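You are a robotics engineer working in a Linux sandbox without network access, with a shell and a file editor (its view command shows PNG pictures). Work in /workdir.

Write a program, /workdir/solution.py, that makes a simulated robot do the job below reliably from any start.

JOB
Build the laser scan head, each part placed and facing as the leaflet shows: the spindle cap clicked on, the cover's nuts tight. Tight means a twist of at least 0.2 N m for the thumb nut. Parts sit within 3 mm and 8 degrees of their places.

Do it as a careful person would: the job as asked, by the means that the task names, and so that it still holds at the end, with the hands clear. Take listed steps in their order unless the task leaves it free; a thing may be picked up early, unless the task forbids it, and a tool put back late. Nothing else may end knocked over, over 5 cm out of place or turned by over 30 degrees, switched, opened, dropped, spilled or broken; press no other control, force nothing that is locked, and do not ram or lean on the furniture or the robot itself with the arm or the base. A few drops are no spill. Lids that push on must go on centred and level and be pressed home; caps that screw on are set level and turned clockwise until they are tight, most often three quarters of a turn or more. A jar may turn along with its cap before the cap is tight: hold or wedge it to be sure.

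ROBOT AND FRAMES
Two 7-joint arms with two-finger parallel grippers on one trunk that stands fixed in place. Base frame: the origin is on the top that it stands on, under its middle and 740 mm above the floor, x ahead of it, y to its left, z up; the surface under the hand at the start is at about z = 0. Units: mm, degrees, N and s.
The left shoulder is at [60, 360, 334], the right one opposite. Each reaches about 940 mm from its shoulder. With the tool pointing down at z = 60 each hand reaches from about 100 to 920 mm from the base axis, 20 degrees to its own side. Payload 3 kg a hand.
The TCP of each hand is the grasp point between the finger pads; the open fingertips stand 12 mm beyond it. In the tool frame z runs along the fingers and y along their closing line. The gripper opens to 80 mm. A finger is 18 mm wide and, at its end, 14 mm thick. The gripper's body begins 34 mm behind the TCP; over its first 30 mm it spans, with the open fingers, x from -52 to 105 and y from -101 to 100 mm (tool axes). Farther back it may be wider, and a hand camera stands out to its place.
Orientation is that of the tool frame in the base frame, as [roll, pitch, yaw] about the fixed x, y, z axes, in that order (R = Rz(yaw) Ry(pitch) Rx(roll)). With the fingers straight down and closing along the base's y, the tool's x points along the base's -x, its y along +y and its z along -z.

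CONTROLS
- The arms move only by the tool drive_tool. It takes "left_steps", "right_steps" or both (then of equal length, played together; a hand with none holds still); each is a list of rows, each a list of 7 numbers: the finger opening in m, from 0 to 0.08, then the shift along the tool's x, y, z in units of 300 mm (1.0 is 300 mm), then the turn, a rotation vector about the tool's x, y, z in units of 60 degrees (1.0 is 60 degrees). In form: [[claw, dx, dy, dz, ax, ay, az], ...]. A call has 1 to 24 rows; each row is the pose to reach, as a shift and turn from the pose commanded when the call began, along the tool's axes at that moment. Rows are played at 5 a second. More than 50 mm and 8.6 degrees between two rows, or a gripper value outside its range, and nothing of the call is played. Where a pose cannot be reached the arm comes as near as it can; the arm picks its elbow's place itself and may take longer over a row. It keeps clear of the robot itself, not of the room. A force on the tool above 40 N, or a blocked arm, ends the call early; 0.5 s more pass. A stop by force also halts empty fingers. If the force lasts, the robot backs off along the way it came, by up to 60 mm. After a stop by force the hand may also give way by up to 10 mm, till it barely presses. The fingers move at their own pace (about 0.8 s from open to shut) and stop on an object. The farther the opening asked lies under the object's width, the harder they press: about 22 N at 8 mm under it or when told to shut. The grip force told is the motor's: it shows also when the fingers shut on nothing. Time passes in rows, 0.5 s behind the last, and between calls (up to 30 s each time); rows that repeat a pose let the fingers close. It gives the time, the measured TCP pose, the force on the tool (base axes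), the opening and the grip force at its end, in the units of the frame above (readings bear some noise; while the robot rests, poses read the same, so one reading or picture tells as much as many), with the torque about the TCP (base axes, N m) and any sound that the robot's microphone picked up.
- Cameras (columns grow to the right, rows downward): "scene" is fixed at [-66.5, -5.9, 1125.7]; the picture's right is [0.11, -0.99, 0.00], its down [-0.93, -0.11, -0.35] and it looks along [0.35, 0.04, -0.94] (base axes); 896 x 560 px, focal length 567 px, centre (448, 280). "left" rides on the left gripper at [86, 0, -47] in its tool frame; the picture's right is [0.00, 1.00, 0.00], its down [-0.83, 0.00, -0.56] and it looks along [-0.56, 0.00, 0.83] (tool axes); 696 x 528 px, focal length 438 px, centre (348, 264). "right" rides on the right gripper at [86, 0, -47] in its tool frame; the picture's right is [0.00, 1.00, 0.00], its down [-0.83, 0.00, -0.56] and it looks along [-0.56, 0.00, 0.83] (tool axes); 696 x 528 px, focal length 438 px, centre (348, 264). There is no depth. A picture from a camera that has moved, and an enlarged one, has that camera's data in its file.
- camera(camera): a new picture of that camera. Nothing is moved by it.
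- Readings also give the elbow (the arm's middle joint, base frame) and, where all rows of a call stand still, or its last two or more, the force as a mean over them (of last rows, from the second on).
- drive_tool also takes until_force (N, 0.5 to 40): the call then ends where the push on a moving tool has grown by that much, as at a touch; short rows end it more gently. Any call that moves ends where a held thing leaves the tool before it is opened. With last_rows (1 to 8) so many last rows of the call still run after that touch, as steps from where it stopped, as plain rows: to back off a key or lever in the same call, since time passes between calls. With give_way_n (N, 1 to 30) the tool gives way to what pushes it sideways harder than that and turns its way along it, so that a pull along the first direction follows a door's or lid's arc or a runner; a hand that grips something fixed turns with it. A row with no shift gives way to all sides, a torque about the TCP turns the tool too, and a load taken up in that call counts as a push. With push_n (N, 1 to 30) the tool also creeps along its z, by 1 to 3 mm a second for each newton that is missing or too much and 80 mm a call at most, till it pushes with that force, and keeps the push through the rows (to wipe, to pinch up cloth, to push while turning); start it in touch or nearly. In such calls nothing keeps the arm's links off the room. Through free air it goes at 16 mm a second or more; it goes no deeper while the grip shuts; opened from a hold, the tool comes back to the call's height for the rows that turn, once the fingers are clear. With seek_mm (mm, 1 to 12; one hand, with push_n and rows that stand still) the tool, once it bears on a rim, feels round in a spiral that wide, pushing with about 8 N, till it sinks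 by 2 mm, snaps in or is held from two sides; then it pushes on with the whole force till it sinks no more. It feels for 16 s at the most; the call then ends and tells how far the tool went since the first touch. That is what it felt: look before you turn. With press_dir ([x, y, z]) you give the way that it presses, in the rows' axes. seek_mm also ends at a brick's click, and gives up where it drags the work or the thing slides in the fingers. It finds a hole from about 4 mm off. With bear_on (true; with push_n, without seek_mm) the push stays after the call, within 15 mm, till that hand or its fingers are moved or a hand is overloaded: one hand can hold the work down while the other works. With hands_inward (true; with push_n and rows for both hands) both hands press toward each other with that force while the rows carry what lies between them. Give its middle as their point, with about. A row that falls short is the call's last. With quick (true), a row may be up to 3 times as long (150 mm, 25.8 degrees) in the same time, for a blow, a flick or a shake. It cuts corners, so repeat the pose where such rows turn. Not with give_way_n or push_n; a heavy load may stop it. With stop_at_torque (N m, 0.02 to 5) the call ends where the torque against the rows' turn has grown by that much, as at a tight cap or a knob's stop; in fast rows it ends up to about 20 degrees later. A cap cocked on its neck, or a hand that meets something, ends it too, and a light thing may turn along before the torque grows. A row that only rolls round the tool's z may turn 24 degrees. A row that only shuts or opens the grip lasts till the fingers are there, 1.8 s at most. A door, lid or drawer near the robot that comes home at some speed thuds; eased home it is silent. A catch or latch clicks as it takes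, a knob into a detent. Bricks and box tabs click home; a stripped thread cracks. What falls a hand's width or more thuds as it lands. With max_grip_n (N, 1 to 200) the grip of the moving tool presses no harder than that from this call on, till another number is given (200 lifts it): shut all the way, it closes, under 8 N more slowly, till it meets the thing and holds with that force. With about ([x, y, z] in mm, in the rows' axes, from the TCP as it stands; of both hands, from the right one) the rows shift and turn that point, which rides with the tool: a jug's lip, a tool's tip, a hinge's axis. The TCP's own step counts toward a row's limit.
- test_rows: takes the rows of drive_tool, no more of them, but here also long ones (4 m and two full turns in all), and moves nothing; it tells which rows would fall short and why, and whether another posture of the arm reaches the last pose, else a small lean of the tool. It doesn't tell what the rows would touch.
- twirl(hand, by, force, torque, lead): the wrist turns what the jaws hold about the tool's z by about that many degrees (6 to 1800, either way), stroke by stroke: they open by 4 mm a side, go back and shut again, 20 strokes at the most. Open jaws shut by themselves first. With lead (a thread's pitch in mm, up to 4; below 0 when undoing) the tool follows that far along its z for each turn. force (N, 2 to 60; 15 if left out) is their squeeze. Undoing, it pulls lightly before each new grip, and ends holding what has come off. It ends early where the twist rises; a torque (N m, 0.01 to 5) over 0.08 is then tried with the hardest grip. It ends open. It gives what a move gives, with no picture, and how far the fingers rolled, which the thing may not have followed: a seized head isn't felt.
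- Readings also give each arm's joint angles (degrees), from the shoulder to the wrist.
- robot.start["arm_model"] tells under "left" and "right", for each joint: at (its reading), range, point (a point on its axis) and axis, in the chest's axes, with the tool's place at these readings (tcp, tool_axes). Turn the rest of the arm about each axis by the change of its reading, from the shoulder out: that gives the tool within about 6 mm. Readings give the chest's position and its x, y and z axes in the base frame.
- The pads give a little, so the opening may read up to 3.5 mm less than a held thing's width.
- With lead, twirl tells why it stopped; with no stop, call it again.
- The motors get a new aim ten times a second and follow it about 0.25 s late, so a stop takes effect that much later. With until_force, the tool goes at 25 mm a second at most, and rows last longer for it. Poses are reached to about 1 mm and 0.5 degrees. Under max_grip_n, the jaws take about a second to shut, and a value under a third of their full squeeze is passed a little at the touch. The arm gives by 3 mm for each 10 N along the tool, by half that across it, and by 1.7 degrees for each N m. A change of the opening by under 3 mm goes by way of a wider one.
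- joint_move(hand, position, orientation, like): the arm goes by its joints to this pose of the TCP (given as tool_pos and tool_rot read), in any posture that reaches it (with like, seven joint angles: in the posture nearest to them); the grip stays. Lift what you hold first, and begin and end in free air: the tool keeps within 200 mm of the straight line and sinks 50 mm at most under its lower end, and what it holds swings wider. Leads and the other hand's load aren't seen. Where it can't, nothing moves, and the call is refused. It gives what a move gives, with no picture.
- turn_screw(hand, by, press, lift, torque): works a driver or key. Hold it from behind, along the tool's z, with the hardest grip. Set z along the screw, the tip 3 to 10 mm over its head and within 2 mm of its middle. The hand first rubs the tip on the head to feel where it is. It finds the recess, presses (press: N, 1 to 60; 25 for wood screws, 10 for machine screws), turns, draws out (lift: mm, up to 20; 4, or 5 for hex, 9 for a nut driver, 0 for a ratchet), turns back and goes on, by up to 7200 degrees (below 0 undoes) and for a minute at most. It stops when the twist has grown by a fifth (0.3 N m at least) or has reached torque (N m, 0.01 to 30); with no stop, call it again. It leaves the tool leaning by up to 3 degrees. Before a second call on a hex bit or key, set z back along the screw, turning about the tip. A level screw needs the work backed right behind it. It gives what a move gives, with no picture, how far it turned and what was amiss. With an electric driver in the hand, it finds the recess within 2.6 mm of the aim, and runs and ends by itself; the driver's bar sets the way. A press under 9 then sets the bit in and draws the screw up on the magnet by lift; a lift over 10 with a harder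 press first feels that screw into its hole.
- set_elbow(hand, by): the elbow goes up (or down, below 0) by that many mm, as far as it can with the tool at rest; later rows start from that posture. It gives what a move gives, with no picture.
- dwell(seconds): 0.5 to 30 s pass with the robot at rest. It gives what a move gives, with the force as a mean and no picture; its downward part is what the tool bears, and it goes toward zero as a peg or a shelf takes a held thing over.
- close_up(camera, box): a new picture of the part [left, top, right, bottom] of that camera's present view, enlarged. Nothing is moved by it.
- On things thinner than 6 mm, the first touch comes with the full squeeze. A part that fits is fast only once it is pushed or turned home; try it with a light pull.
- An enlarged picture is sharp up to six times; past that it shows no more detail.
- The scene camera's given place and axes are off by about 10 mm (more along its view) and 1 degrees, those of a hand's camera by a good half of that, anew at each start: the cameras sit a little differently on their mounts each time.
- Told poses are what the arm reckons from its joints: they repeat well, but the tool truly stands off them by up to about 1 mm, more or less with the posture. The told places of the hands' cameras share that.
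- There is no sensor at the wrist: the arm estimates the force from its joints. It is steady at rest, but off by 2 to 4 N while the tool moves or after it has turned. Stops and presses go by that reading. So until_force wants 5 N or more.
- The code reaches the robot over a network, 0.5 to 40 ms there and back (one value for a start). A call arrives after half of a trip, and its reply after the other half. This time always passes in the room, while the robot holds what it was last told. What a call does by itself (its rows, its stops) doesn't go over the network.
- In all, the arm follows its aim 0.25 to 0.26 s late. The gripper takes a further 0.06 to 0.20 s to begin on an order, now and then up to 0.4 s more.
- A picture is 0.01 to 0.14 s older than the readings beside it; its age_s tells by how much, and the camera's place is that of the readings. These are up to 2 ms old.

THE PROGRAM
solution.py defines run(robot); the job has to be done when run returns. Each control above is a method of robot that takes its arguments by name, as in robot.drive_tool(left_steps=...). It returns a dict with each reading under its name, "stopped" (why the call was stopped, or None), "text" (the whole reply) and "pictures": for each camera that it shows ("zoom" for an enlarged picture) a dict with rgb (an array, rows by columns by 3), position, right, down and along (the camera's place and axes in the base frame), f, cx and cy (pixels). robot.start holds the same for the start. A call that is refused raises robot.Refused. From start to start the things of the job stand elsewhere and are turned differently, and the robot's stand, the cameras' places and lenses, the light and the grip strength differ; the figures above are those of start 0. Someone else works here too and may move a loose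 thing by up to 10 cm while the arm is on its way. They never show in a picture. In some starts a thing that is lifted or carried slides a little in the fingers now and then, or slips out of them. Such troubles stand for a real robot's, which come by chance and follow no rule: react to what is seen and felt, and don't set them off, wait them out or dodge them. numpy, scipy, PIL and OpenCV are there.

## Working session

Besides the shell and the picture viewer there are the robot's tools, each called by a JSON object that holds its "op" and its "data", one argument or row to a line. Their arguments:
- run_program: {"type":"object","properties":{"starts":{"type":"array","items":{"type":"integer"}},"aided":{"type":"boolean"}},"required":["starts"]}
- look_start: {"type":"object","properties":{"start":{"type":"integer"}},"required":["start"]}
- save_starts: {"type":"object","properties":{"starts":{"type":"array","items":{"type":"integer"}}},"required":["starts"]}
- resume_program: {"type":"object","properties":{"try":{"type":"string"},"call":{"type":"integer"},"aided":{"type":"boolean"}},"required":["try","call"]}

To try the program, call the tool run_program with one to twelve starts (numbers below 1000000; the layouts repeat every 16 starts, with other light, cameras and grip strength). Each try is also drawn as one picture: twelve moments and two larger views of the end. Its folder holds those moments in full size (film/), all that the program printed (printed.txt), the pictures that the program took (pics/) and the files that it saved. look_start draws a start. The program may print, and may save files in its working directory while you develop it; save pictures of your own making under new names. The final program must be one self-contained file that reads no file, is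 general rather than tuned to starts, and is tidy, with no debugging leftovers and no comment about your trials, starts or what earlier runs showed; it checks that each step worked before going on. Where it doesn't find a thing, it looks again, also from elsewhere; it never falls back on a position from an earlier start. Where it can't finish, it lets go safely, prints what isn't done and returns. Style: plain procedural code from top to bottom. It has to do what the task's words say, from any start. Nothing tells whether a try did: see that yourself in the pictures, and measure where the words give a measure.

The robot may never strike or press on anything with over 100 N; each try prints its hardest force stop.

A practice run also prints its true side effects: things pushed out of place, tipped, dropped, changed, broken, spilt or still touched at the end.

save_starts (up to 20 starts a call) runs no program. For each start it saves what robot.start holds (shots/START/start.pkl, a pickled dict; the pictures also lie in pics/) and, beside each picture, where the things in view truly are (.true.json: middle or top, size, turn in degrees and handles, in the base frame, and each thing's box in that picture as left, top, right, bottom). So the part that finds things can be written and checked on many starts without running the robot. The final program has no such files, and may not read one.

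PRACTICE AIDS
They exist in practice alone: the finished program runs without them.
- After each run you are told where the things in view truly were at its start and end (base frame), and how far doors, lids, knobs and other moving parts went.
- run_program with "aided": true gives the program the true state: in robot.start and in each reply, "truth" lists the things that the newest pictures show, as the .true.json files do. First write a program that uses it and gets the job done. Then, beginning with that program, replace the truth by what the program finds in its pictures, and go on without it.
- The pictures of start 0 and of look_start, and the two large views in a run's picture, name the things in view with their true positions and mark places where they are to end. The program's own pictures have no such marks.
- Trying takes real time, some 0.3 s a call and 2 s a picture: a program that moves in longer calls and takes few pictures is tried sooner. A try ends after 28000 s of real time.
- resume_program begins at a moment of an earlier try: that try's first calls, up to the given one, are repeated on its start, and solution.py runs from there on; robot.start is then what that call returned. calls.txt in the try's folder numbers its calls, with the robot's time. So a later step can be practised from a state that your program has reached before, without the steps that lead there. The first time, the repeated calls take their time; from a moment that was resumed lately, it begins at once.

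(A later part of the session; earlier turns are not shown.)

```bash
cd /workdir && cat src/62_lost.py src/65_plans.py
```

```text
# ---------------------------------------------------------------- finding a part that has been moved or has fallen

def look_closely(cell, point, distance):
    """Sharp views of a point from up to four sides, by the hand that takes them most easily."""
    (_, tools), hand = min(((poses_round(cell, hand, point, distance, (-10,) * 4), hand) for hand in HANDS), key=lambda r: r[0][0])
    make_way(cell, hand)
    return [take_sharp_view(cell, hand) for tool in tools if reach(cell, hand, tool)]


def search_rests(views, kind, spot, span, step, rests):
    """Searches for a part in some rests, on a floor 15 mm under the spot. Returns (score, pose), the best first."""
    model = MODELS[kind]
    options = [(model, [shift(z=spot[2] - 15) @ turn(z=first + more) @ rest for more in np.arange(0, 90, 250 * step / model["radius"])])
               for rest in rests for first in (0, 90, 180, 270)]
    return sorted((result for result in search(views, options, spot, span, step) if result[1] is not None), key=lambda r: -r[0])


def how_it_lies(cell, views, name, spots, span, leaning=False):
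    """The pose in which a part best matches close views round some spots: (worth, quality, pose)."""
    kind, results = kind_of(name), [(-np.inf, 0.0, None)]
    model, twins = MODELS[kind], [placed for thing, placed in cell["things"].items() if kind_of(thing) == kind]
    for spot in spots:
        spread = (4, 4, 5, 12, 12, 8) if leaning or spot[2] > 20 else (4, 4, 0.5, 1, 1, 8)
        for _, placed in search_rests(views, kind, spot, span, 1.2, (LEANING if leaning else RESTS)[kind])[:8]:
            placed, quality = fit(model, views, placed, spread, (4, 4, *CLOSING_IN), screens(cell, name), pose(apply(placed, model["middle"])))
            (score, _), = search(views, [(model, [shift(*-placed[:2, 3]) @ placed])], (*placed[:2, 3], spot[2]), 1.3, 1.2)
            if all(np.linalg.norm(apply(placed, model["middle"]) - apply(twin, model["middle"])) > 12 for twin in twins):
                results.append((score + 3000 * quality, quality, placed))
    for r in sorted(results[1:], key=lambda r: -r[0])[:2]: note("  lies", leaning, name, round(r[0] - 3000 * r[1]), round(r[1], 2), r[2][2, :3], against(cell, name, r[2]))  # DEV
    return max(results, key=lambda r: r[0])


def inspect(cell, name, spot):
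    """Looks for a part closely at a spot, however it may lie or lean. Tells whether it is there."""
    cell["things"].pop(name, None)
    checkpoint(cell)  # DEV
    views = look_closely(cell, spot, 220 + MODELS[kind_of(name)]["radius"])
    worth, quality, placed = how_it_lies(cell, views, name, [spot], 25)
    if quality < 0.7:
        leaning = how_it_lies(cell, views, name, [spot], 25, True)
        worth, quality, placed = leaning if leaning[0] > worth + 300 else (worth, quality, placed)
    if quality > 0.5:
        cell["things"][name] = level(placed, placed[2, 3]) if tilt_of(placed) < 4 else placed
    return name in cell["things"]


def locate(cell, name):
    """Looks over the whole bench anew, and for this part also on the chassis. Tells whether it was found."""
    things, kind = cell["things"], kind_of(name)
    things.pop(name, None)
    checkpoint(cell)  # DEV
    views = look_round(cell)
    starts = things["chassis"], search_each(views, "chassis", standing("chassis", 6), (*things["chassis"][:2, 3], 15), 150, 4)[1]
    fits = [fit(MODELS["chassis"], views, start, (4, 4, 0.05, 0.05, 0.05, 2), (5, 4, *CLOSING_IN), screens(cell, "chassis")) for start in starts if start is not None]
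    note("chassis anew", [(round(q, 2), np.round(gap(p, things["chassis"]), 1).tolist()) for p, q in fits])  # DEV
    set_chassis(cell, level(fits[-1][0] if fits[-1][1] > fits[0][1] + 0.1 else fits[0][0]))
    find_parts(cell, views, [part for part in HOMES if part != name and part not in cell["built"]])
    leads = [result for spot in spots_of_interest(cell, views)[:8] for result in search_rests(views, kind, spot, 36, 1.8, RESTS[kind])[:1]]
    note("leads", name, [(round(s), p[:2, 3].round().tolist()) for s, p in sorted(leads, key=lambda r: -r[0])[:3]])  # DEV
    for score, placed in sorted(leads, key=lambda r: -r[0])[:3]:
        if score > 150 and inspect(cell, name, (*apply(placed, MODELS[kind]["middle"])[:2], 15)):
            return True
    floor = POST_TOP + COVER_THICKNESS if kind == "clear cover" or "clear cover" in cell["built"] else (PLATE_TOP + RIM_TOP) / 2
    spots = apply(things["chassis"], np.vstack([box((-100, 0, 100), (-45, 45), (floor,)), HOMES[name][:3, 3]]) + (0, 0, 15))
    _, quality, placed = how_it_lies(cell, look_closely(cell, spots[:-1].mean(0), 340), name, spots, 70)
    return quality > 0.3 and inspect(cell, name, (*apply(placed, MODELS[kind]["middle"])[:2], max(floor, apply(placed, HULLS[kind])[:, 2].min()) + 15))

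# ---------------------------------------------------------------- planning grips

HOVER = 90
OPEN_BY, LOOSEN_BY = (11, 5), 8
UP = np.array([0.0, 0.0, HOVER])

# How far the fingers lean, and how far they stay short of the grip's place, so that their tips alone hold the part.
LEANS = [(lean, 0) for lean in (0, 15, -15, 30, -30, 42, -42, 50)] + [(lean, 7) for lean in (30, -30, 36, -36, 44, 52)]
TURNING_LEANS = (0, 15, -15, 30, -30, -36, -41, 41, 48, 54, 60)


def grips(kind, placed):
    """Ways to grip a part that is upright or nearly so: (cost, tool pose, width)."""
    ways = []
    for like in like_poses(kind, placed):
        for cost, position, yaw, width in GRIPS[kind]:
            for lean, short in LEANS:
                for flip in (0, 180)[:1 + SYMMETRY[kind] % 2]:
                    tool = downward(position, yaw + flip, lean)
                    offset = -short * unit([*tool[:2, 2], 0]) + (0, 0, max(0, 2.3 - apply(tool, FINGER)[:, 2].min()))
                    ways.append((cost + abs(lean) / 6 + short, like @ shift(*offset) @ tool, width))
    return ways


def headroom(up):
    """How high the TCP must stay above the bench with this direction of the tool upward."""
    return max(2.3 - (FINGER @ up).min(), 5 - (HAND_MODEL["corners"] @ up).min())


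def closing_poses(kind, placed):
    """Tool poses at a part's weight in which the fingers close across it, level or nearly so."""
    lines = [turn(z=bearing(placed[:3, 2]))[:3, 1]] if SYMMETRY[kind] > 6 else []
    for line in [placed[:3, 2]] + [(like @ turn(z=yaw))[:3, 1] for like in like_poses(kind, placed) for _, _, yaw, _ in GRIPS[kind]]:
        if abs(line[2]) < 0.65 and all(abs(line @ known) < 0.94 for known in lines):
            lines.append(line)
    return [shift(*apply(placed, WEIGHTS[kind])) @ turn(z=bearing(line) - 90) @ turn(x=np.degrees(np.arcsin(line[2]))) @ downward((0, 0, 0), flip, lean)
            for line in lines for flip in (0, 180) for lean in TURNING_LEANS]


def pad_places(body):
    """Where both pads bear on a part whose points are given in the tool's axes: the TCP's offsets, the widths and the costs."""
    offsets = box(np.arange(-30, 31, 3), (0,), np.arange(-36, 21, 2))
    across, along = np.abs(body[:, :1] - offsets[:, 0]), body[:, 2:] - offsets[:, 2]
    between, on_pad = (across < 12) & (along < 14.5), (across < 8.5) & (np.abs(along - 1) < 10)
    high, low = np.where(between, body[:, 1:2], -99).max(0), np.where(between, body[:, 1:2], 99).min(0)
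    contact = np.minimum((on_pad & (body[:, 1:2] > high - 1)).sum(0), (on_pad & (body[:, 1:2] < low + 1)).sum(0))
    offsets[:, 1] = (low + high) / 2
    good = (contact >= 4) & (high - low < 65) & (high - low > 9) & (np.where(across < 34, along, 0).min(0) > -30)
    return offsets[good], (high - low)[good], 30 / contact[good] + np.linalg.norm(offsets[good], axis=1) / 20


def turning_grips(cell, name):
    """Ways to grip a part however it lies and set it down with another lean: (cost, tool pose, width, its pose then, its rest)."""
    kind, placed, scene, ways = kind_of(name), cell["things"][name], surroundings(cell, [name]), []
    for tool in closing_poses(kind, placed):
        body = apply(inverse(tool) @ placed, BODIES[kind])
        offsets, widths, costs = pad_places(body)
        costs = np.where(apply(tool, offsets)[:, 2] > headroom(tool[2, :3]), costs + (180 - tilt_of(tool)) / 20, np.inf)
        room = {}
        for second in TURNING_LEANS if np.isfinite(costs).any() else ():
            after = downward((0, 0, 0), 0, second)
            turned = after @ inverse(tool) @ placed
            rest, angle = settles_in(kind, turned[2, :3])
            clear = np.isfinite(costs) & (offsets @ after[2, :3] - (body @ after[2, :3]).min() > headroom(after[2, :3]))
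            for k in sorted(np.flatnonzero(clear), key=costs.item) if rest is not None else ():
                if k not in room:
                    room[k] = hand_clearance(cell, scene, tool @ shift(*offsets[k]), widths[k] + min(OPEN_BY))
                if room[k] > 2:
                    ways.append((costs[k] + abs(second) / 20 + angle / 5, tool @ shift(*offsets[k]), widths[k], lying(kind, turned), rest))
                    break
    return ways


def shifted(tool, offsets):
    return [shift(*offset) @ tool for offset in offsets]


def passes(scene, corners, offsets, margin=3.5):
    """Whether a convex load can be shifted through these offsets; what it touches where it lies does not count."""
    def outside(corners):
        planes = ConvexHull(corners).equations
        return (points @ planes[:, :3].T + planes[:, 3]).max(1)

    points = scene.data[scene.query_ball_point(corners.mean(0), np.linalg.norm(np.ptp(corners, axis=0)) / 2 + np.abs(offsets).max() + 20)]
    points = points[outside(corners) > 4]
    return all(outside(np.vstack([corners + a, corners + b])).min(initial=9) > margin for a, b in zip([np.zeros(3), *offsets], offsets))


def ways_out(scene, corners, back):
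    """How a load can be lifted away, as (cost, offsets): straight back, after a step from under what overhangs it, or grazing it."""
    if passes(scene, corners, [back]):
        return [(0, [back])]
    steps = [np.r_[step, length / 4] for length in (10, 45) for step in ring(length, 12)]
    return [(1, [step, step + back]) for step in steps if passes(scene, corners, [step, step + back])] + [(3, [back])] * passes(scene, corners, [back], -1)


def room_for(cell, scene, path, opening):
    """How much room the gripper has on straight lines through some poses."""
    least = np.inf
    for start, end in zip(path, path[1:]):
        for share in (1, 0.75, 0.5, 0.25, 0):
            if least > 0:
                least = min(least, hand_clearance(cell, scene, start + share * (end - start), opening))
    return least


def stance(cell, hand, scene, path, opening):
    """How hard it is for the hand to go through some poses, and from which posture it does so best."""
    room = room_for(cell, scene, path, opening)
    if room < 2 or any(side == hand and max(gap(path[1], failed)) < 10 for side, failed in cell["refused"]):
        return np.inf, None
    cost, posture = choose_posture(cell, hand, scene, path, 4)
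    return cost + (max(0, 9 - room) / 4) ** 2, posture


def way_down(name, tool):
    """The poses that the tool goes through to set a part down; a nut on its stud is also turned."""
    turns = (15, 30) if kind_of(name) == "thumb nut" and tool[2, 3] > STUD_TOP else ()
    return [shift(*UP) @ tool, tool] + [tool @ turn(z=angle) for angle in turns]


def parked(cell):
    """The cell as it will be when the idle arm has made room."""
    return {**cell, "readings": {hand + "_joint angles": PARKED for hand in HANDS}}


def plan_taking(cell, hand, scene, name, tool, width):
    """How the hand best comes down to a grip and lifts the part away; None if it can't."""
    corners = apply(cell["things"][name], HULLS[kind_of(name)])
    for more in OPEN_BY:
        for back in [-HOVER * tool[:3, 2], UP][:1 + (tilt_of(tool) < 175)]:
            for snag, way in ways_out(scene, corners, back) if room_for(cell, scene, shifted(tool, [back, 0 * UP]), width + more) > 2 else ():
                cost, posture = stance(cell, hand, scene, shifted(tool, [back, 0 * UP, *way[:-1]]), width + more)
                if np.isfinite(cost):
                    return {"cost": cost + snag + max(OPEN_BY) - more, "hand": hand, "name": name, "grip": inverse(cell["things"][name]) @ tool,
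                            "width": width, "opening": width + more, "posture": posture, "back": back, "way": way}
    return None


def choose_plan(cell, name, options, limit=np.inf):
    """The hand, the grip and the posture with which a part is best moved; options are (cost, tool pose, width, goal poses)."""
    cell, scene = parked(cell), surroundings(cell, [name])
    known, best = {}, None

    def once(task, hand, tool, width):
        key = (task, hand, width, (tool.round(2) + 0.0).tobytes())
        if key not in known:
            known[key] = task(hand, tool, width)
        return known[key]

    def taking(hand, tool, width):
        return plan_taking(cell, hand, scene, name, tool, width)

    def putting(hand, tool, width):
        return stance(cell, hand, scene, way_down(name, tool), width + LOOSEN_BY)[0]

    for cost, tool, width, goals in sorted(options, key=lambda option: option[0]):
        for hand in HANDS if cost + 0.5 < limit else ():
            plan = once(taking, hand, tool, width)
            if plan and cost + plan["cost"] < limit:
                costs = [cost + plan["cost"] + once(putting, hand, goal @ plan["grip"], width) for goal in goals]
                if min(costs) < limit:
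                    best, limit = {**plan, "cost": min(costs), "goal": goals[np.argmin(costs)]}, min(costs)
    return best


def plan_seating(cell, name, limit=np.inf):
    """A plan to take an upright part straight to its place. A nut is gripped from right above, so that it can be turned."""
    kind = kind_of(name)
    goals = like_poses(kind, cell["things"]["chassis"] @ HOMES[name])
    plan = choose_plan(cell, name, [(cost, tool, width, goals) for cost, tool, width in grips(kind, cell["things"][name])
                                    if kind != "thumb nut" or tilt_of(inverse(cell["things"][name]) @ tool) > 178], limit)
    return plan and {**plan, "deed": "seat"}


def free_spots(cell, name, near):
    """Roomy places on the bench to stand a part on, each as a list of poses, the best first; near is where it comes from."""
    spots = box(np.arange(200, 541, 20), np.arange(-520, 521, 20), (25,))
    spots = spots[np.min([np.linalg.norm(spots[:, :2] - arm["shoulder"][:2], axis=1) for arm in cell["arms"].values()], 0) > 280]
    room = np.minimum(surroundings(cell, [name]).query(spots)[0], wall_distance(cell, spots + (0, 0, 500)) - 40) - MODELS[kind_of(name)]["radius"]
    worth = np.minimum(room, 90) - np.linalg.norm(spots - near, axis=1) / 20 - np.linalg.norm(spots - cell["things"]["chassis"][:3, 3], axis=1) / 12
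    chosen = []
    for spot in spots[np.argsort(-worth)][room[np.argsort(-worth)] > 25]:
        if len(chosen) < 4 and all(np.linalg.norm(spot - taken) > 100 for taken in chosen):
            chosen.append(spot)
    return [[shift(*spot[:2]) @ turn(z=yaw) for yaw in range(0, 360, 45)] for spot in chosen]


def with_seating(cell, plan, limit):
    """A plan that moves a part on the bench, with the cost of seating it afterwards added; None above the limit."""
    after = plan and plan_seating({**cell, "things": {**cell["things"], plan["name"]: plan["goal"]}}, plan["name"], limit - plan["cost"])
    return after and {**plan, "cost": plan["cost"] + after["cost"]}


def plan_moving(cell, name, limit=np.inf):
    """A plan to stand a part on a free spot from which it is easy to seat."""
    placed, best = cell["things"][name], None
    for spot in free_spots(cell, name, placed[:3, 3]):
        plan = with_seating(cell, choose_plan(cell, name, [(*grip, spot) for grip in grips(kind_of(name), placed)], limit), limit)
        if plan:
            best, limit = {**plan, "deed": "stand"}, plan["cost"] - 2
    return best


def rests_on_bench(kind, placed):
    return bool(apply(placed, HULLS[kind])[:, 2].min() < 5 and settles_in(kind, placed[2, :3])[1] < 6)


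def plan_turning(cell, name, ways, spot, limit=np.inf):
    """A plan to set a part down on a spot by one of these turning grips, the nearer to upright the better."""
    return choose_plan(cell, name, [(cost + tilt_of(rest) / 10, tool, width, [goal @ turned for goal in spot])
                                    for cost, tool, width, turned, rest in ways], limit)


def plan_righting(cell, name):
    """A plan to turn a fallen part toward upright, or else to lay it where there is room to do so."""
    def more_upright(cell):
        return [way for way in turning_grips(cell, name) if tilt_of(way[4]) < max(tilt_of(cell["things"][name]) - 20, 1)]

    placed = cell["things"][name]
    spots = free_spots(cell, name, placed[:3, 3])[:2]
    ways = more_upright(cell) if rests_on_bench(kind_of(name), placed) else turning_grips(cell, name)
    plan = next(filter(None, (plan_turning(cell, name, ways, spot, 50) for spot in spots)), None)
    ways = [] if plan else [way for way in turning_grips(cell, name) if abs(tilt_of(way[4]) - tilt_of(placed)) <= 20]
    for spot in spots if ways else ():
        rest = min(ways, key=lambda way: way[0])[3]
        for goal in spot:
            after = {**cell, "things": {**cell["things"], name: goal @ rest}}
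            if not plan and plan_turning(after, name, more_upright(after), spot, 30):
                plan = choose_plan(cell, name, [(cost, tool, width, [goal @ facing(turned, rest)]) for cost, tool, width, turned, _ in ways])
    return plan and {**plan, "deed": "turn"}


def plan_pushing(cell, name, limit=np.inf):
    """A plan to push the cover by the side of its handle to where that is easier to grip."""
    placed, scene, best = cell["things"][name], surroundings(cell, [name]), None
    for like in like_poses(name, placed):
        for distance in (35, 55, 80):
            push = distance * like[:3, 1]
            for flip, lean in [(90, 0), (90, -15), (90, -30), (-90, 0), (-90, 15), (-90, 30)] * passes(scene, apply(placed, HULLS[name]), [push]):
                tool = downward(apply(like, (0, -23 - abs(lean) / 5, 20 + abs(lean) / 12)), yaw_of(like) + flip, lean)
                way = [push + 5 * like[:3, 1], push + UP]
                for hand in HANDS:
                    cost, posture = stance(parked(cell), hand, scene, shifted(tool, [UP, 0 * UP, *way]), 30)
                    plan = cost < limit and with_seating(cell, {
                        "cost": cost + abs(lean) / 10, "hand": hand, "name": name, "grip": inverse(placed) @ tool, "opening": 30,
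                        "posture": posture, "back": UP, "way": way, "goal": shift(*push) @ placed, "deed": "push"}, limit)
                    if plan:
                        best, limit = plan, plan["cost"] - 1
    return best


def plan_for(cell, name):
    """What to do with a part to get it seated: to seat it, to move it to where that is easier, or to right it."""
    plan = None
    if tilt_of(cell["things"][name]) < 35:
        plan = plan_seating(cell, name)
        if plan is None or plan["cost"] > 9:
            plan = (plan_pushing if name == "clear cover" else plan_moving)(cell, name, plan["cost"] - 3 if plan else np.inf) or plan
    return plan or plan_righting(cell, name)


def next_move(cell, name):
    """The same, or a plan to clear a neighbour away if those are what stands in the way."""
    things, plan = cell["things"], plan_for(cell, name)
    apart = {thing: gap(things[thing], things[name])[0] for thing in HOMES if thing in things and thing not in (name, *cell["built"])}
    neighbours = [thing for thing in sorted(apart, key=apart.get) if apart[thing] < MODELS[kind_of(name)]["radius"] + 140]
    if plan is None and neighbours and plan_for({**cell, "things": {thing: things[thing] for thing in things if thing not in neighbours}}, name):
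        plan = next(filter(None, (plan_moving(cell, thing) for thing in neighbours if tilt_of(things[thing]) < 8)), None)
    return plan
```

```bash
cd /workdir && ls runs | tail -30 && cat dev/calls.py dev/txt.py dev/jj.py dev/odd.py dev/notes.py dev/wrap.py dev/x_drop.py dev/resume.sh && du -sh runs && df -h . | tail -1
```

```text
027_start51
027_start52
027_start53
027_start55
027_start56
027_start57
027_start59
027_start60
027_start62
027_start63
028_start64
028_start65
028_start66
028_start67
028_start69
028_start71
028_start75
028_start77
028_start78
028_start79
029_start80
029_start81
029_start82
029_start83
029_start84
029_start85
029_start87
029_start88
029_start89
029_start91
exec(open('/workdir/dev/lib.py').read())
log=load_log(sys.argv[1]); a,b=int(sys.argv[2]),int(sys.argv[3]); n=first_call(sys.argv[1])+sum(isinstance(r,str) for _,_,r in log)-1
for name,args,r in log:
    n+=not isinstance(r,str)
    if a<=n<=b:
        h=args.get('hand') or ('left' if 'left_steps' in args else 'right')
        s=np.round(args['like']).astype(int).tolist() if 'like' in args else ''
        if isinstance(r,str): print('  refused',name,h,s,np.round(args.get('position',0)),r[:110])
        elif h+'_tool_pos' in r: print(n,name,h,s,r[h+'_tool_pos'],np.round(r[h+'_joint angles']).astype(int).tolist() if s else '',r[h+'_grip_width'],r[h+'_wrist_force'],(r['stopped'] or '')[:100],r.get('heard') or '')
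        else: print(n,name,r['text'][:200].replace('\n',' ') if name=='test_rows' else '')
exec(open('/workdir/dev/lib.py').read())
run=sys.argv[1]; log=load_log(run); n=first_call(run)+sum(isinstance(r,str) for _,_,r in log)-1
for name,a,r in log:
    n+=not isinstance(r,str)
    if int(sys.argv[2])<=n<=int(sys.argv[3]) and not isinstance(r,str):
        rows=a.get('left_steps') or a.get('right_steps') or [[]]
        print(n,name,len(rows),np.round(rows[-1],3),{k:v for k,v in a.items() if 'steps' not in k}); print('   ',' | '.join(l for l in r['text'].split('\n') if not l.startswith(('left_','right_','chest','truth')))[:600])
exec(open('/workdir/dev/lib.py').read())
run,a,b=sys.argv[1],int(sys.argv[2]),int(sys.argv[3])
log=load_log(run); n=first_call(run)+sum(isinstance(r,str) for _,_,r in log)-1
for name,args,r in log:
    n+=not isinstance(r,str)
    if a<=n<=b and not isinstance(r,str) and 'left_tool_pos' in r:
        h='left' if 'left_steps' in args else 'right'
        ch=[t for t in r.get('truth') or [] if 'chassis' in t['name']]
        print(n,r['t'],r[h+'_tool_pos'],r[h+'_tool_rot'][2],np.round(r[h+'_joint angles']).astype(int).tolist(),r[h+'_wrist_force'],r[h+'_grip_width'],[v for k,v in r.items() if 'allow' in k],(r['stopped'] or '')[:90],[(t['centre'],t['yaw']) for t in ch], [v for k,v in r.items() if 'short' in k])
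"""prints the unusual lines of runs' notes"""
import sys,re,glob
for f in sorted(glob.glob(f'/workdir/runs/{sys.argv[1]}*/notes.txt')):
    print('==',f.split('/')[-2]); name=''; strokes=[]
    for l in open(f):
        l=l.rstrip()
        if '] ' not in l or not l.startswith('['): continue
        w=l.split('] ',1)[1]; n=[float(x) for x in re.findall(r'-?\d+\.?\d*',w)]; odd=False
        aided='off truth' in w
        if w.startswith('PLAN'): name=w[5:].split(' (')[0].split(' None')[0]; odd='None' in w or "'seat'" not in w
        elif w.startswith('hold'): odd=n[0]<.5 or max(map(abs,n[1:4]))>2 or max(map(abs,n[4:7]))>2.5 or aided and max(map(abs,n[7:9]))>1.7
        elif w.startswith('chassis') and 'anew' not in w: odd=n[0]<.6 or max(map(abs,n[1:4]))>2
        elif w.startswith('find again'): m=n[1:] if 'nut' in w else n; odd=m[1]<.5 or aided and max(map(abs,m[2:4]))>1.7
        elif w.startswith('down'): odd=abs(n[2])>(3.2 if 'cap' in name else 1.4) and not 4.5<n[2]<7
        elif w.startswith('click'): odd='-v' in sys.argv or 'snap' not in w
        elif w.startswith('stroke'): strokes.append(w.split()[1:5])
        elif w.startswith('chassis anew'): odd=True
        elif w.startswith('seated'): odd=n[0]<.5 or max(map(abs,n[1:4]))>1.5
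        elif w.startswith('shut'): odd=abs(n[0]-n[1])>1.9
        elif w.startswith('mount'): odd=n[-1]>1
        elif w.startswith('sighting'): odd=n[1]<.5
        elif w.startswith(('REFUSED','STOPPED','LOST','SEEK','SLID','DOUBTED','leads','  lies','MOVED','TEST','SNAGGED')): odd=True
        if w.startswith('seated') and strokes: print('  strokes',strokes[0][1],[(s[0],s[2],s[3][0]) for s in strokes[-4:]]); strokes=[]
        if w.startswith('  lies'): odd=not last.startswith('  lies')
        if w.startswith('PLAN') and "'stand'" in w: odd=False
        last=w
        if odd: print(name[:8],re.sub(r'\s+',' ',re.sub(r'stopped in row.*?as the tool got','STOP',l))[:150])

# ---- development helpers (not part of the final program)
np.set_printoptions(precision=2, suppress=True, linewidth=200)
NOTES = open('notes.txt', 'w') if __name__ != '__main__' else __import__('sys').stdout
LOG = []
def now(): return BASE + sum(not isinstance(r, str) for _, _, r in LOG) - 1
def note(*a): print(f'[{now()}]', *a, file=NOTES, flush=True)
def true_pose(name, near):
    kind = kind_of(name)
    for n, a, r in reversed(LOG):
        if isinstance(r, str): continue
        c = [t for t in r.get('truth') or [] if t['name'].replace('scan head ', '') == kind]
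        if c and (kind != 'thumb nut' or min(np.linalg.norm(np.array(t['centre'][:2]) - near[:2, 3]) for t in c) < 25):
            t = min(c, key=lambda t: np.linalg.norm(np.array(t['centre'][:2]) - near[:2, 3]))
            return shift(t['centre'][0], t['centre'][1], t['foot_top_z'][0]) @ turn(z=t['yaw']) @ shift(-{'laser module': 4.8, 'beam sensor': 2.8}.get(kind, 0)), t['tilt']
def against(cell, name, placed=None):
    P = cell['things'][name] if placed is None else placed
    Q = true_pose(name, P)
    if Q is None: return f'at {P[:3, 3]} yaw {yaw_of(P):.1f} tilt {tilt_of(P):.1f}'
    sym = 360 / SYMMETRY.get(kind_of(name), 1)
    return f'off truth {P[:3, 3] - Q[0][:3, 3]} yaw {(yaw_of(P) - yaw_of(Q[0]) + sym / 2) % sym - sym / 2:.1f} tilt {tilt_of(P):.1f}/{Q[1]}'
BASE = 0
def checkpoint(cell):
    import pickle
    keep = {k: v for k, v in cell.items() if k not in ('robot', 'readings')}
    keep['readings'] = {k: v for k, v in cell['readings'].items() if k not in ('pictures', 'truth')}
    pickle.dump(keep, open(f'ck_{now()}.pkl', 'wb'))
def restore(robot, path):
    import pickle
    global BASE
    BASE = int(path.split('ck_')[1][:-4])
    cell = pickle.load(open(path, 'rb')); cell['robot'] = robot
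    if 'keep off' not in cell:
        cell['keep off'] = cell['stand']; cell['stand'] = build([(c, GREY) for c in stand_solids(cell)], 4.0); cell['loose'] = set(FASTENERS) - set(cell['built'])
    return cell

# ---- development wrapper (not part of the final program)
_plain_run = run
def run(robot):
    import pickle, traceback, time
    log = []
    def pack(r):
        r = dict(r)
        r['pictures'] = {k: dict(p, rgb=cv2.imencode('.png', p['rgb'], [cv2.IMWRITE_PNG_COMPRESSION, 1])[1]) for k, p in r.get('pictures', {}).items()}
        return r
    class Proxy:
        Refused = robot.Refused
        start = robot.start
        def __getattr__(self, name):
            def control(**args):
                try:
                    r = getattr(robot, name)(**args)
                except robot.Refused as e:
                    log.append((name, args, str(e))); raise
                log.append((name, args, pack(r)))
                return r
            return control
    log.append(('start', {}, pack(robot.start)))
    globals()['LOG'] = log
    try:
        _plain_run(Proxy())
    except Exception:
        traceback.print_exc(file=__import__('sys').stdout)
    print('cpu', round(time.process_time()), 'calls', len(log))
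    pickle.dump(log, open('log.pkl', 'wb'))

import os, re
_todo = None
_seat = seat
def seat(cell, hand):
    global _todo, _rng, _start
    if _todo is None:
        _start = int((re.findall(r'start(\d+)', os.getcwd()) or [abs(cell['robot'].start['left_tool_pos'][0]) * 10])[0])
        _rng = np.random.default_rng(_start)
        _todo = {list(HOMES)[(_start + k) % 13] for k in (0, 4, 9)}
    name = cell['held'][hand][0]
    if name not in _todo:
        return _seat(cell, hand)
    _todo.discard(name)
    goal = carry(cell, hand, like_poses(kind_of(name), cell['things']['chassis'] @ HOMES[name]))
    if goal is None:
        return
    here = tool_pose(cell, hand)
    for _ in range(20):
        spot = apply(cell['things']['chassis'], (*_rng.uniform((-120, -70), (120, 70)), 0))
        spot = here[:3, 3] + (spot - here[:3, 3]) * _rng.uniform(0.2, 1)
        way = 45 * np.r_[unit(_rng.normal(size=2)), 0]
        a, b = (shift(*(spot + s * way - here[:3, 3])[:2], 10) @ here for s in (-1.4, 0.6))
        if all(np.isfinite(choose_posture(cell, hand, surroundings(cell), [t], 20)[0]) and hand_clearance(cell, surroundings(cell), t, 80) > 20 and t[0, 3] > 190 and can_glide(cell, hand, t) for t in (a, b)):
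            glide(cell, hand, a)
            rows = rows_to(cell, hand, b, 23)
            for row in rows[2:]: row[0] = min(0.08, (cell['widths'][hand] + 14) / 1000)
            call(cell, 'drive_tool', **{hand + '_steps': rows})
            break
    note('TEST DROP', name, _start)
    set_fingers(cell, hand, 80); set_fingers(cell, hand, 0)
    holds(cell, hand)
#!/bin/bash
# dev/resume.sh RUN CK [python statements run before build_up]
cat > /workdir/dev/x_resume.py <<EOT

def run(robot):
    cell = restore(robot, '/workdir/runs/$1/ck_$2.pkl')
    if 'left_tool_pos' in robot.start: cell['readings'] = robot.start
$3
    build_up(cell)
    for hand in HANDS: park(cell, hand)
    print('left', [n for n in HOMES if n not in cell['built']])
EOT
/workdir/build.sh dev dev/x_resume.py
12G	runs
/dev/vda        252G   13G   69G  16% /
```

```bash
cd /workdir && for s in 80 81 82 84 85 88 91; do echo "== $s"; grep -E "stroke|roll room|on stud|click" runs/029_start$s/printed.txt | cut -c1-170; done
```

```text
== 80
== 81
== 82
== 84
== 85
== 88
== 91
```

```bash
cd /workdir && for s in 80 81 82 84 85 88 91; do echo "== $s"; grep -E "stroke|roll room|on stud|click" runs/029_start$s/notes.txt | sed -E 's/ +/ /g' | cut -c1-130; done
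```

```text
== 80
[1508] on stud [ 0.38 -0.05 6.75] [-0.31 -0.27 17.58]
[1514] roll room 0.0 80.0
[1517] stroke 80 0 80 None [-0.5 -0.17 0.03] [2.8, -0.5, 0.6] 25.6 0 None
[1519] stroke 162 -1 81 None [-0.54 0.01 0.43] [-1.6, 0.8, 2.9] 26.3 0 None
[1521] stroke 243 -1 81 None [-0.19 -0.09 0.23] [-1.0, 1.4, 1.9] 25.9 0 None
[1559] stroke 1697 0 80 None [-0.27 -0.29 -1.87] [-1.5, -0.8, -6.2] 24.5 0 None
[1561] stroke 1778 0 81 None [-1.03 -0.07 -0.28] [-0.6, -3.4, 0.6] 25.6 0 None
[1564] stroke 1858 0 80 None [-1.19 -0.83 -0.47] [-1.1, 3.2, -6.6] 25.9 0 None
[1566] stroke 1906 0 48 STOP [-0.77 -1.13 -0.77] [-6.2, -8.4, 13.8] 26.3 0 None
[1568] stroke 1926 0 2 STOP [-0.4 -0.83 -0.57] [-2.9, -1.4, 7.1] 25.9 0 None
[1570] stroke 1946 0 1 STOP [-0.38 -0.52 -0.67] [-1.1, -2.6, 0.0] 25.6 0 None
[1593] on stud [ 0.26 -0.14 5.93] [ 0.29 -0.12 17.64]
[1599] roll room -70.0 70.0
[1602] stroke 140 -69 140 None [ 0.07 -0.25 -0.22] [-1.0, 4.1, -1.9] 25.2 0 None
[1604] stroke 280 -70 140 None [-2.33 -1.19 -0.64] [-8.2, -2.6, -2.2] 24.5 0 None
[1627] stroke 1687 -71 141 None [ 0.04 0.12 -0.02] [-0.9, -0.3, -1.5] 26.3 0 None
[1629] stroke 1828 -70 141 None [ 0.04 0.07 -0.82] [2.1, 0.9, -0.3] 25.9 0 None
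[1631] stroke 1967 -70 140 None [-0.05 0.07 -0.62] [-1.5, 1.4, -2.2] 25.9 0 None
[1633] stroke 1987 -69 1 STOP [ 0.55 -0.05 0.68] [-1.5, -1.2, -1.0] 24.5 0 None
[1635] stroke 2007 -70 2 STOP [ 0.29 0.08 -0.42] [1.0, 1.3, -0.2] 24.5 0 None
[1637] stroke 2027 -71 3 STOP [ 0.11 -0.04 -0.52] [2.4, 1.0, 1.4] 24.5 0 None
== 81
[351] click 25 stopped in row 3 (right hand): the force on the tool passed its limit at 40 N (the readings are from after the stop
[726] on stud [-0.44 -0.08 6.06] [ 0.13 -0.11 17.63]
[732] roll room -70.0 70.0
[735] stroke 141 -70 141 None [ 0.16 -0.08 -0.41] [4.5, -0.7, -1.4] 25.0 0 None
[737] stroke 282 -71 141 None [ 0.23 -0.1 -0.31] [2.9, 1.0, -2.2] 25.6 0 None
[759] stroke 1688 -70 140 None [-0.12 -0.2 0.39] [2.8, 2.8, 0.6] 24.6 0 None
[761] stroke 1829 -70 140 None [ 0.22 0.02 -0.21] [6.5, 2.2, -2.7] 24.6 0 None
[763] stroke 1970 -71 141 None [ 0.08 -0.01 -0.21] [4.5, 1.0, -1.2] 24.6 0 None
[765] stroke 1990 -70 7 STOP [ 0.58 -0.17 0.19] [1.4, 2.3, -0.4] 24.6 0 None
[767] stroke 2010 -71 10 STOP [ 0.68 -0.1 0.09] [-1.0, 1.3, -1.1] 24.8 0 None
[769] stroke 2030 -70 11 STOP [ 0.68 -0.08 -0.11] [0.6, -1.9, 1.4] 25.0 0 None
[1112] on stud [-0.2 -0.31 6.2 ] [-0.19 0.26 17.14]
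[1118] roll room -25.0 115.0
[1121] stroke 140 -25 140 None [ 0.07 0.12 -0.16] [-1.2, 1.5, 0.2] 26.2 0 None
[1123] stroke 281 -26 141 None [ 0.17 0.07 -0.36] [1.6, 1.0, 0.2] 26.4 0 None
[1143] stroke 1686 -25 139 None [-0.33 0.26 -0.16] [-1.3, 0.5, 1.5] 24.6 0 None
[1145] stroke 1827 -25 141 None [-0.12 0.06 -0.56] [-1.4, 1.1, -2.0] 24.6 0 None
[1147] stroke 1924 -25 97 STOP [ 0.12 -0.25 0.04] [-0.3, 1.7, 0.5] 24.6 0 None
[1149] stroke 1944 -26 19 STOP [-0.1 -0.24 -0.16] [2.1, -0.5, -1.0] 24.6 0 None
[1151] stroke 1967 -26 23 STOP [ 0.07 -0.35 -0.36] [-1.1, -0.1, 0.2] 25.2 0 None
== 82
[432] click 25 None [ 0.93 -0.06 -5.72] [-4.7, -6.9, 24.5] snap
[750] on stud [-0.4 -0.4 6.19] [-0.4 -0.1 17.04]
[756] roll room -70.0 70.0
[759] stroke 140 -70 140 None [-0.01 0.26 -0.06] [1.8, 3.0, 0.4] 24.9 0 None
[761] stroke 281 -70 141 None [ 0.06 -0.08 0.44] [2.0, 1.4, 0.8] 25.5 0 None
[784] stroke 1687 -70 140 None [-0.43 0.06 -0.16] [4.2, 5.7, 2.6] 24.5 0 None
[786] stroke 1828 -70 141 None [-0.36 -0.04 -0.66] [5.0, 7.0, 1.9] 24.3 0 None
[788] stroke 1914 -71 86 STOP [-0.11 0.32 -0.06] [3.3, -0.6, 0.2] 24.5 0 None
[790] stroke 1961 -70 47 STOP [-0.25 -0.02 -0.16] [3.3, 1.5, -0.4] 24.5 0 None
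[792] stroke 1981 -71 14 STOP [ 0.11 -0.08 -0.06] [-0.3, 0.7, 0.6] 24.5 0 None
[815] on stud [-0.37 0.16 5.87] [-0.71 0.09 18.31]
[821] roll room -70.0 70.0
[824] stroke 140 -70 140 None [-0.91 2.01 -1.12] [5.8, -1.5, -0.4] 24.9 0 None
[826] stroke 281 -71 141 None [-0.59 1.12 -1.22] [3.9, -0.1, -3.4] 25.6 0 None
[831] stroke 562 -70 141 stopped in row 8 (right hand): the force on the tool passed its limit at 40 N (the readings are from afte
[848] stroke 1688 -71 142 STOP [-2.19 -0.32 -1.42] [-6.8, -9.4, 28.2] 24.5 1 None
[851] stroke 1817 -70 129 STOP [-1.77 -0.21 -1.94] [3.3, 1.7, -5.5] 24.5 1 None
[854] stroke 1956 -70 139 STOP [-1.17 -0.27 -0.63] [1.7, 0.3, 0.0] 24.5 1 None
== 84
[578] click 25 None [ 0.43 0.08 -5.2 ] [-5.2, 6.3, 23.7] snap
[848] on stud [-0.21 0.9 6.14] [ 0.08 -0.35 17.58]
[854] roll room -70.0 70.0
[857] stroke 140 -70 140 None [-0.96 -0.12 0.32] [1.5, 5.4, -2.6] 24.6 0 None
[859] stroke 281 -71 141 None [-0.64 0.2 -0.08] [-0.8, 2.8, -0.5] 25.5 0 None
[880] stroke 1690 -71 141 None [-0.38 0.04 -0.58] [-2.8, 1.1, 0.5] 26.0 0 None
[882] stroke 1830 -70 140 None [-0.29 0.06 -0.48] [-2.1, 1.0, 0.6] 26.2 0 None
[884] stroke 1941 -71 111 STOP [-0.09 0.13 -0.08] [0.0, -1.0, -1.1] 26.0 0 None
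[887] stroke 1961 -70 11 STOP [-0.94 -0.56 0.22] [2.4, 1.3, -0.2] 24.5 0 None
[889] stroke 1981 -71 14 STOP [-0.77 -0.33 0.02] [-1.5, 0.7, 0.6] 24.5 0 None
[909] on stud [-0.28 0.58 5.82] [ 0.25 0.04 17.07]
[915] roll room -70.0 70.0
[918] stroke 140 -70 140 None [-0.41 -0.31 -0.61] [0.5, 3.4, -0.9] 26.0 0 None
[920] stroke 282 -71 141 None [ 0.68 0.15 -0.41] [0.1, 0.7, 0.7] 26.5 0 None
[941] stroke 1690 -71 141 None [ 0.13 0.23 -0.41] [-2.3, 2.0, 0.0] 26.2 0 None
[943] stroke 1831 -70 141 None [-0.54 0.15 -0.51] [-1.4, 2.5, -0.9] 26.0 0 None
[945] stroke 1972 -71 141 None [ 0.17 -0.09 -0.61] [-2.2, 1.6, 1.2] 26.3 0 None
[947] stroke 1992 -70 1 STOP [-0.54 0.2 -0.21] [-1.0, 3.3, 1.6] 26.3 0 None
[949] stroke 2012 -71 3 STOP [-0.63 0.07 -0.31] [-0.4, -2.1, -0.5] 26.3 0 None
[951] stroke 2032 -71 1 STOP [-0.56 -0.17 -0.31] [-2.8, -2.2, 1.3] 26.3 0 None
== 85
[391] click 25 None [ 0.08 0.49 -4.86] [-2.3, -9.1, 26.1] snap
[876] on stud [-0.54 -0.62 6.07] [-0.16 0.22 17.51]
[882] roll room -70.0 70.0
[885] stroke 141 -70 141 None [0.64 0.26 0.08] [-0.5, -6.2, 0.3] 25.2 0 None
[887] stroke 282 -71 141 None [0.51 0.07 0.58] [0.2, -6.2, -0.7] 25.7 0 None
[909] stroke 1692 -70 141 None [ 0.4 0.23 -0.22] [-2.0, -9.8, 3.2] 24.7 0 None
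[912] stroke 1832 -70 139 None [-1.12 0.01 0.58] [-7.4, -3.1, 0.6] 24.7 0 None
[914] stroke 1938 -71 106 STOP [-1.1 -0.36 -0.13] [-1.1, -4.9, 0.9] 24.7 0 None
[917] stroke 1990 -70 51 STOP [-0.51 -0.46 -0.32] [0.1, -2.2, 0.1] 24.7 0 None
[919] stroke 2010 -71 9 STOP [-0.4 -0.59 -0.32] [-0.7, 2.8, -0.7] 24.7 0 None
[942] on stud [ 0.68 -0.01 6.34] [-0.29 -0.12 17.12]
[948] roll room -45.0 95.0
[951] stroke 140 -45 140 None [-0.13 0.12 -0.04] [-1.3, 1.0, -2.3] 26.5 0 None
[953] stroke 281 -46 141 None [-0.34 -0.01 -0.84] [-1.1, 0.4, -4.7] 26.5 0 None
[975] stroke 1678 -46 130 STOP [-0.84 0.1 -0.34] [-2.2, 1.3, -2.6] 24.7 0 None
[977] stroke 1805 -45 126 STOP [-0.12 -0.22 -0.74] [-3.6, -0.2, -5.7] 24.7 0 None
[980] stroke 1926 -45 121 STOP [-0.05 0.1 0.26] [-2.6, -3.5, -3.9] 25.2 0 None
== 88
[836] on stud [-0.33 0.06 6.32] [-0.46 0.3 17.08]
[842] roll room -70.0 70.0
[845] stroke 139 -69 139 None [ 0.1 -0.2 0.11] [2.0, 2.9, 0.3] 26.1 0 None
[847] stroke 280 -70 141 None [-0. 0.09 -0.69] [3.6, 3.6, 1.5] 25.7 0 None
[868] stroke 1687 -70 141 None [-1.34 -0.04 -0.5 ] [4.0, 12.8, 0.7] 25.7 0 None
[870] stroke 1827 -70 140 None [-0.95 0.19 -0.7 ] [2.8, 9.5, 2.3] 26.1 0 None
[872] stroke 1941 -70 113 STOP [-0.92 -0.53 0. ] [4.3, 8.7, -0.1] 26.1 0 None
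[874] stroke 1961 -71 11 STOP [ 0.37 -0.84 -0.19] [0.3, 0.5, -0.2] 24.4 0 None
[876] stroke 1981 -70 13 STOP [ 0.26 -0.44 -0.29] [1.8, 2.1, -0.2] 24.4 0 None
[916] on stud [-0.58 -0.89 6.31] [-0.22 0.11 18.05]
[922] roll room -70.0 70.0
[925] stroke 139 -69 139 None [-1.76 0.29 -0.04] [-5.7, -2.3, 2.3] 25.1 0 None
[928] stroke 279 -70 140 None [-0.62 0.25 -0.54] [-0.4, 1.4, 0.9] 24.4 0 None
[950] stroke 1690 -71 141 None [-1.41 0.11 -0.43] [-5.9, -0.5, 3.5] 24.4 0 None
[952] stroke 1830 -70 140 None [-1.76 0.13 -0.23] [-5.2, -1.2, 2.3] 24.4 0 None
[954] stroke 1886 -70 57 STOP [-0.82 -0.75 -0.03] [-0.6, 0.1, 0.8] 24.4 0 None
[956] stroke 1937 -70 51 STOP [-0.33 -0.5 -0.13] [-1.1, -0.2, 0.8] 25.7 0 None
[958] stroke 1957 -71 13 STOP [ 0.17 -0.34 -0.44] [-0.3, -0.3, -0.8] 26.1 0 None
== 91
[973] on stud [0.22 0.23 6.22] [-0.67 0.25 17.76]
[979] roll room -70.0 70.0
[982] stroke 140 -70 140 None [ 0.96 0.37 -0.41] [1.5, -5.0, -0.4] 24.8 0 None
[985] stroke 280 -70 140 None [-0.45 0.16 -0.51] [1.0, 3.9, -2.1] 25.4 0 None
[1010] stroke 1685 -70 140 None [-1.24 0.25 -0.51] [-7.9, 5.6, -2.3] 24.4 0 None
[1012] stroke 1823 -70 138 STOP [-0.95 -0.06 -0.41] [0.1, -1.0, -1.1] 24.4 0 None
[1015] stroke 1920 -70 97 STOP [-1.3 -0.11 -0.72] [-2.2, 3.0, -2.5] 24.4 0 None
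[1018] stroke 1961 -69 41 STOP [-0.98 -0.16 -0.11] [-2.3, 1.6, 1.6] 24.8 0 None
[1039] on stud [-0.08 -0.07 6.38] [-0.45 0. 16.84]
[1045] roll room -90.0 50.0
[1048] stroke 140 -90 140 None [ 0.96 -0.3 0.41] [-1.7, -2.6, -1.6] 25.7 0 None
[1051] stroke 280 -90 140 None [-0.13 0.16 -1.28] [0.3, -1.1, -2.8] 26.1 0 None
[1071] stroke 1677 -91 125 STOP [-0.68 -0.26 -0.88] [-4.8, -0.1, -0.9] 24.4 0 None
[1073] stroke 1770 -90 93 STOP [ 0.02 -0.38 -0.88] [-2.2, 0.6, -2.6] 25.7 0 None
[1076] stroke 1910 -90 140 None [-0.65 0.36 -0.29] [-2.9, 2.2, -4.3] 24.4 0 None
[1079] stroke 1986 -90 76 STOP [-0.56 -0.31 0.31] [-0.3, -0.8, 0.5] 24.4 0 None
[1081] stroke 2006 -91 7 STOP [ 0.11 -0.42 0.32] [0.6, -1.1, 0.8] 25.7 0 None
[1083] stroke 2026 -90 1 STOP [ 0.03 -0.18 0.32] [-2.6, -1.6, 0.3] 24.8 0 None
```

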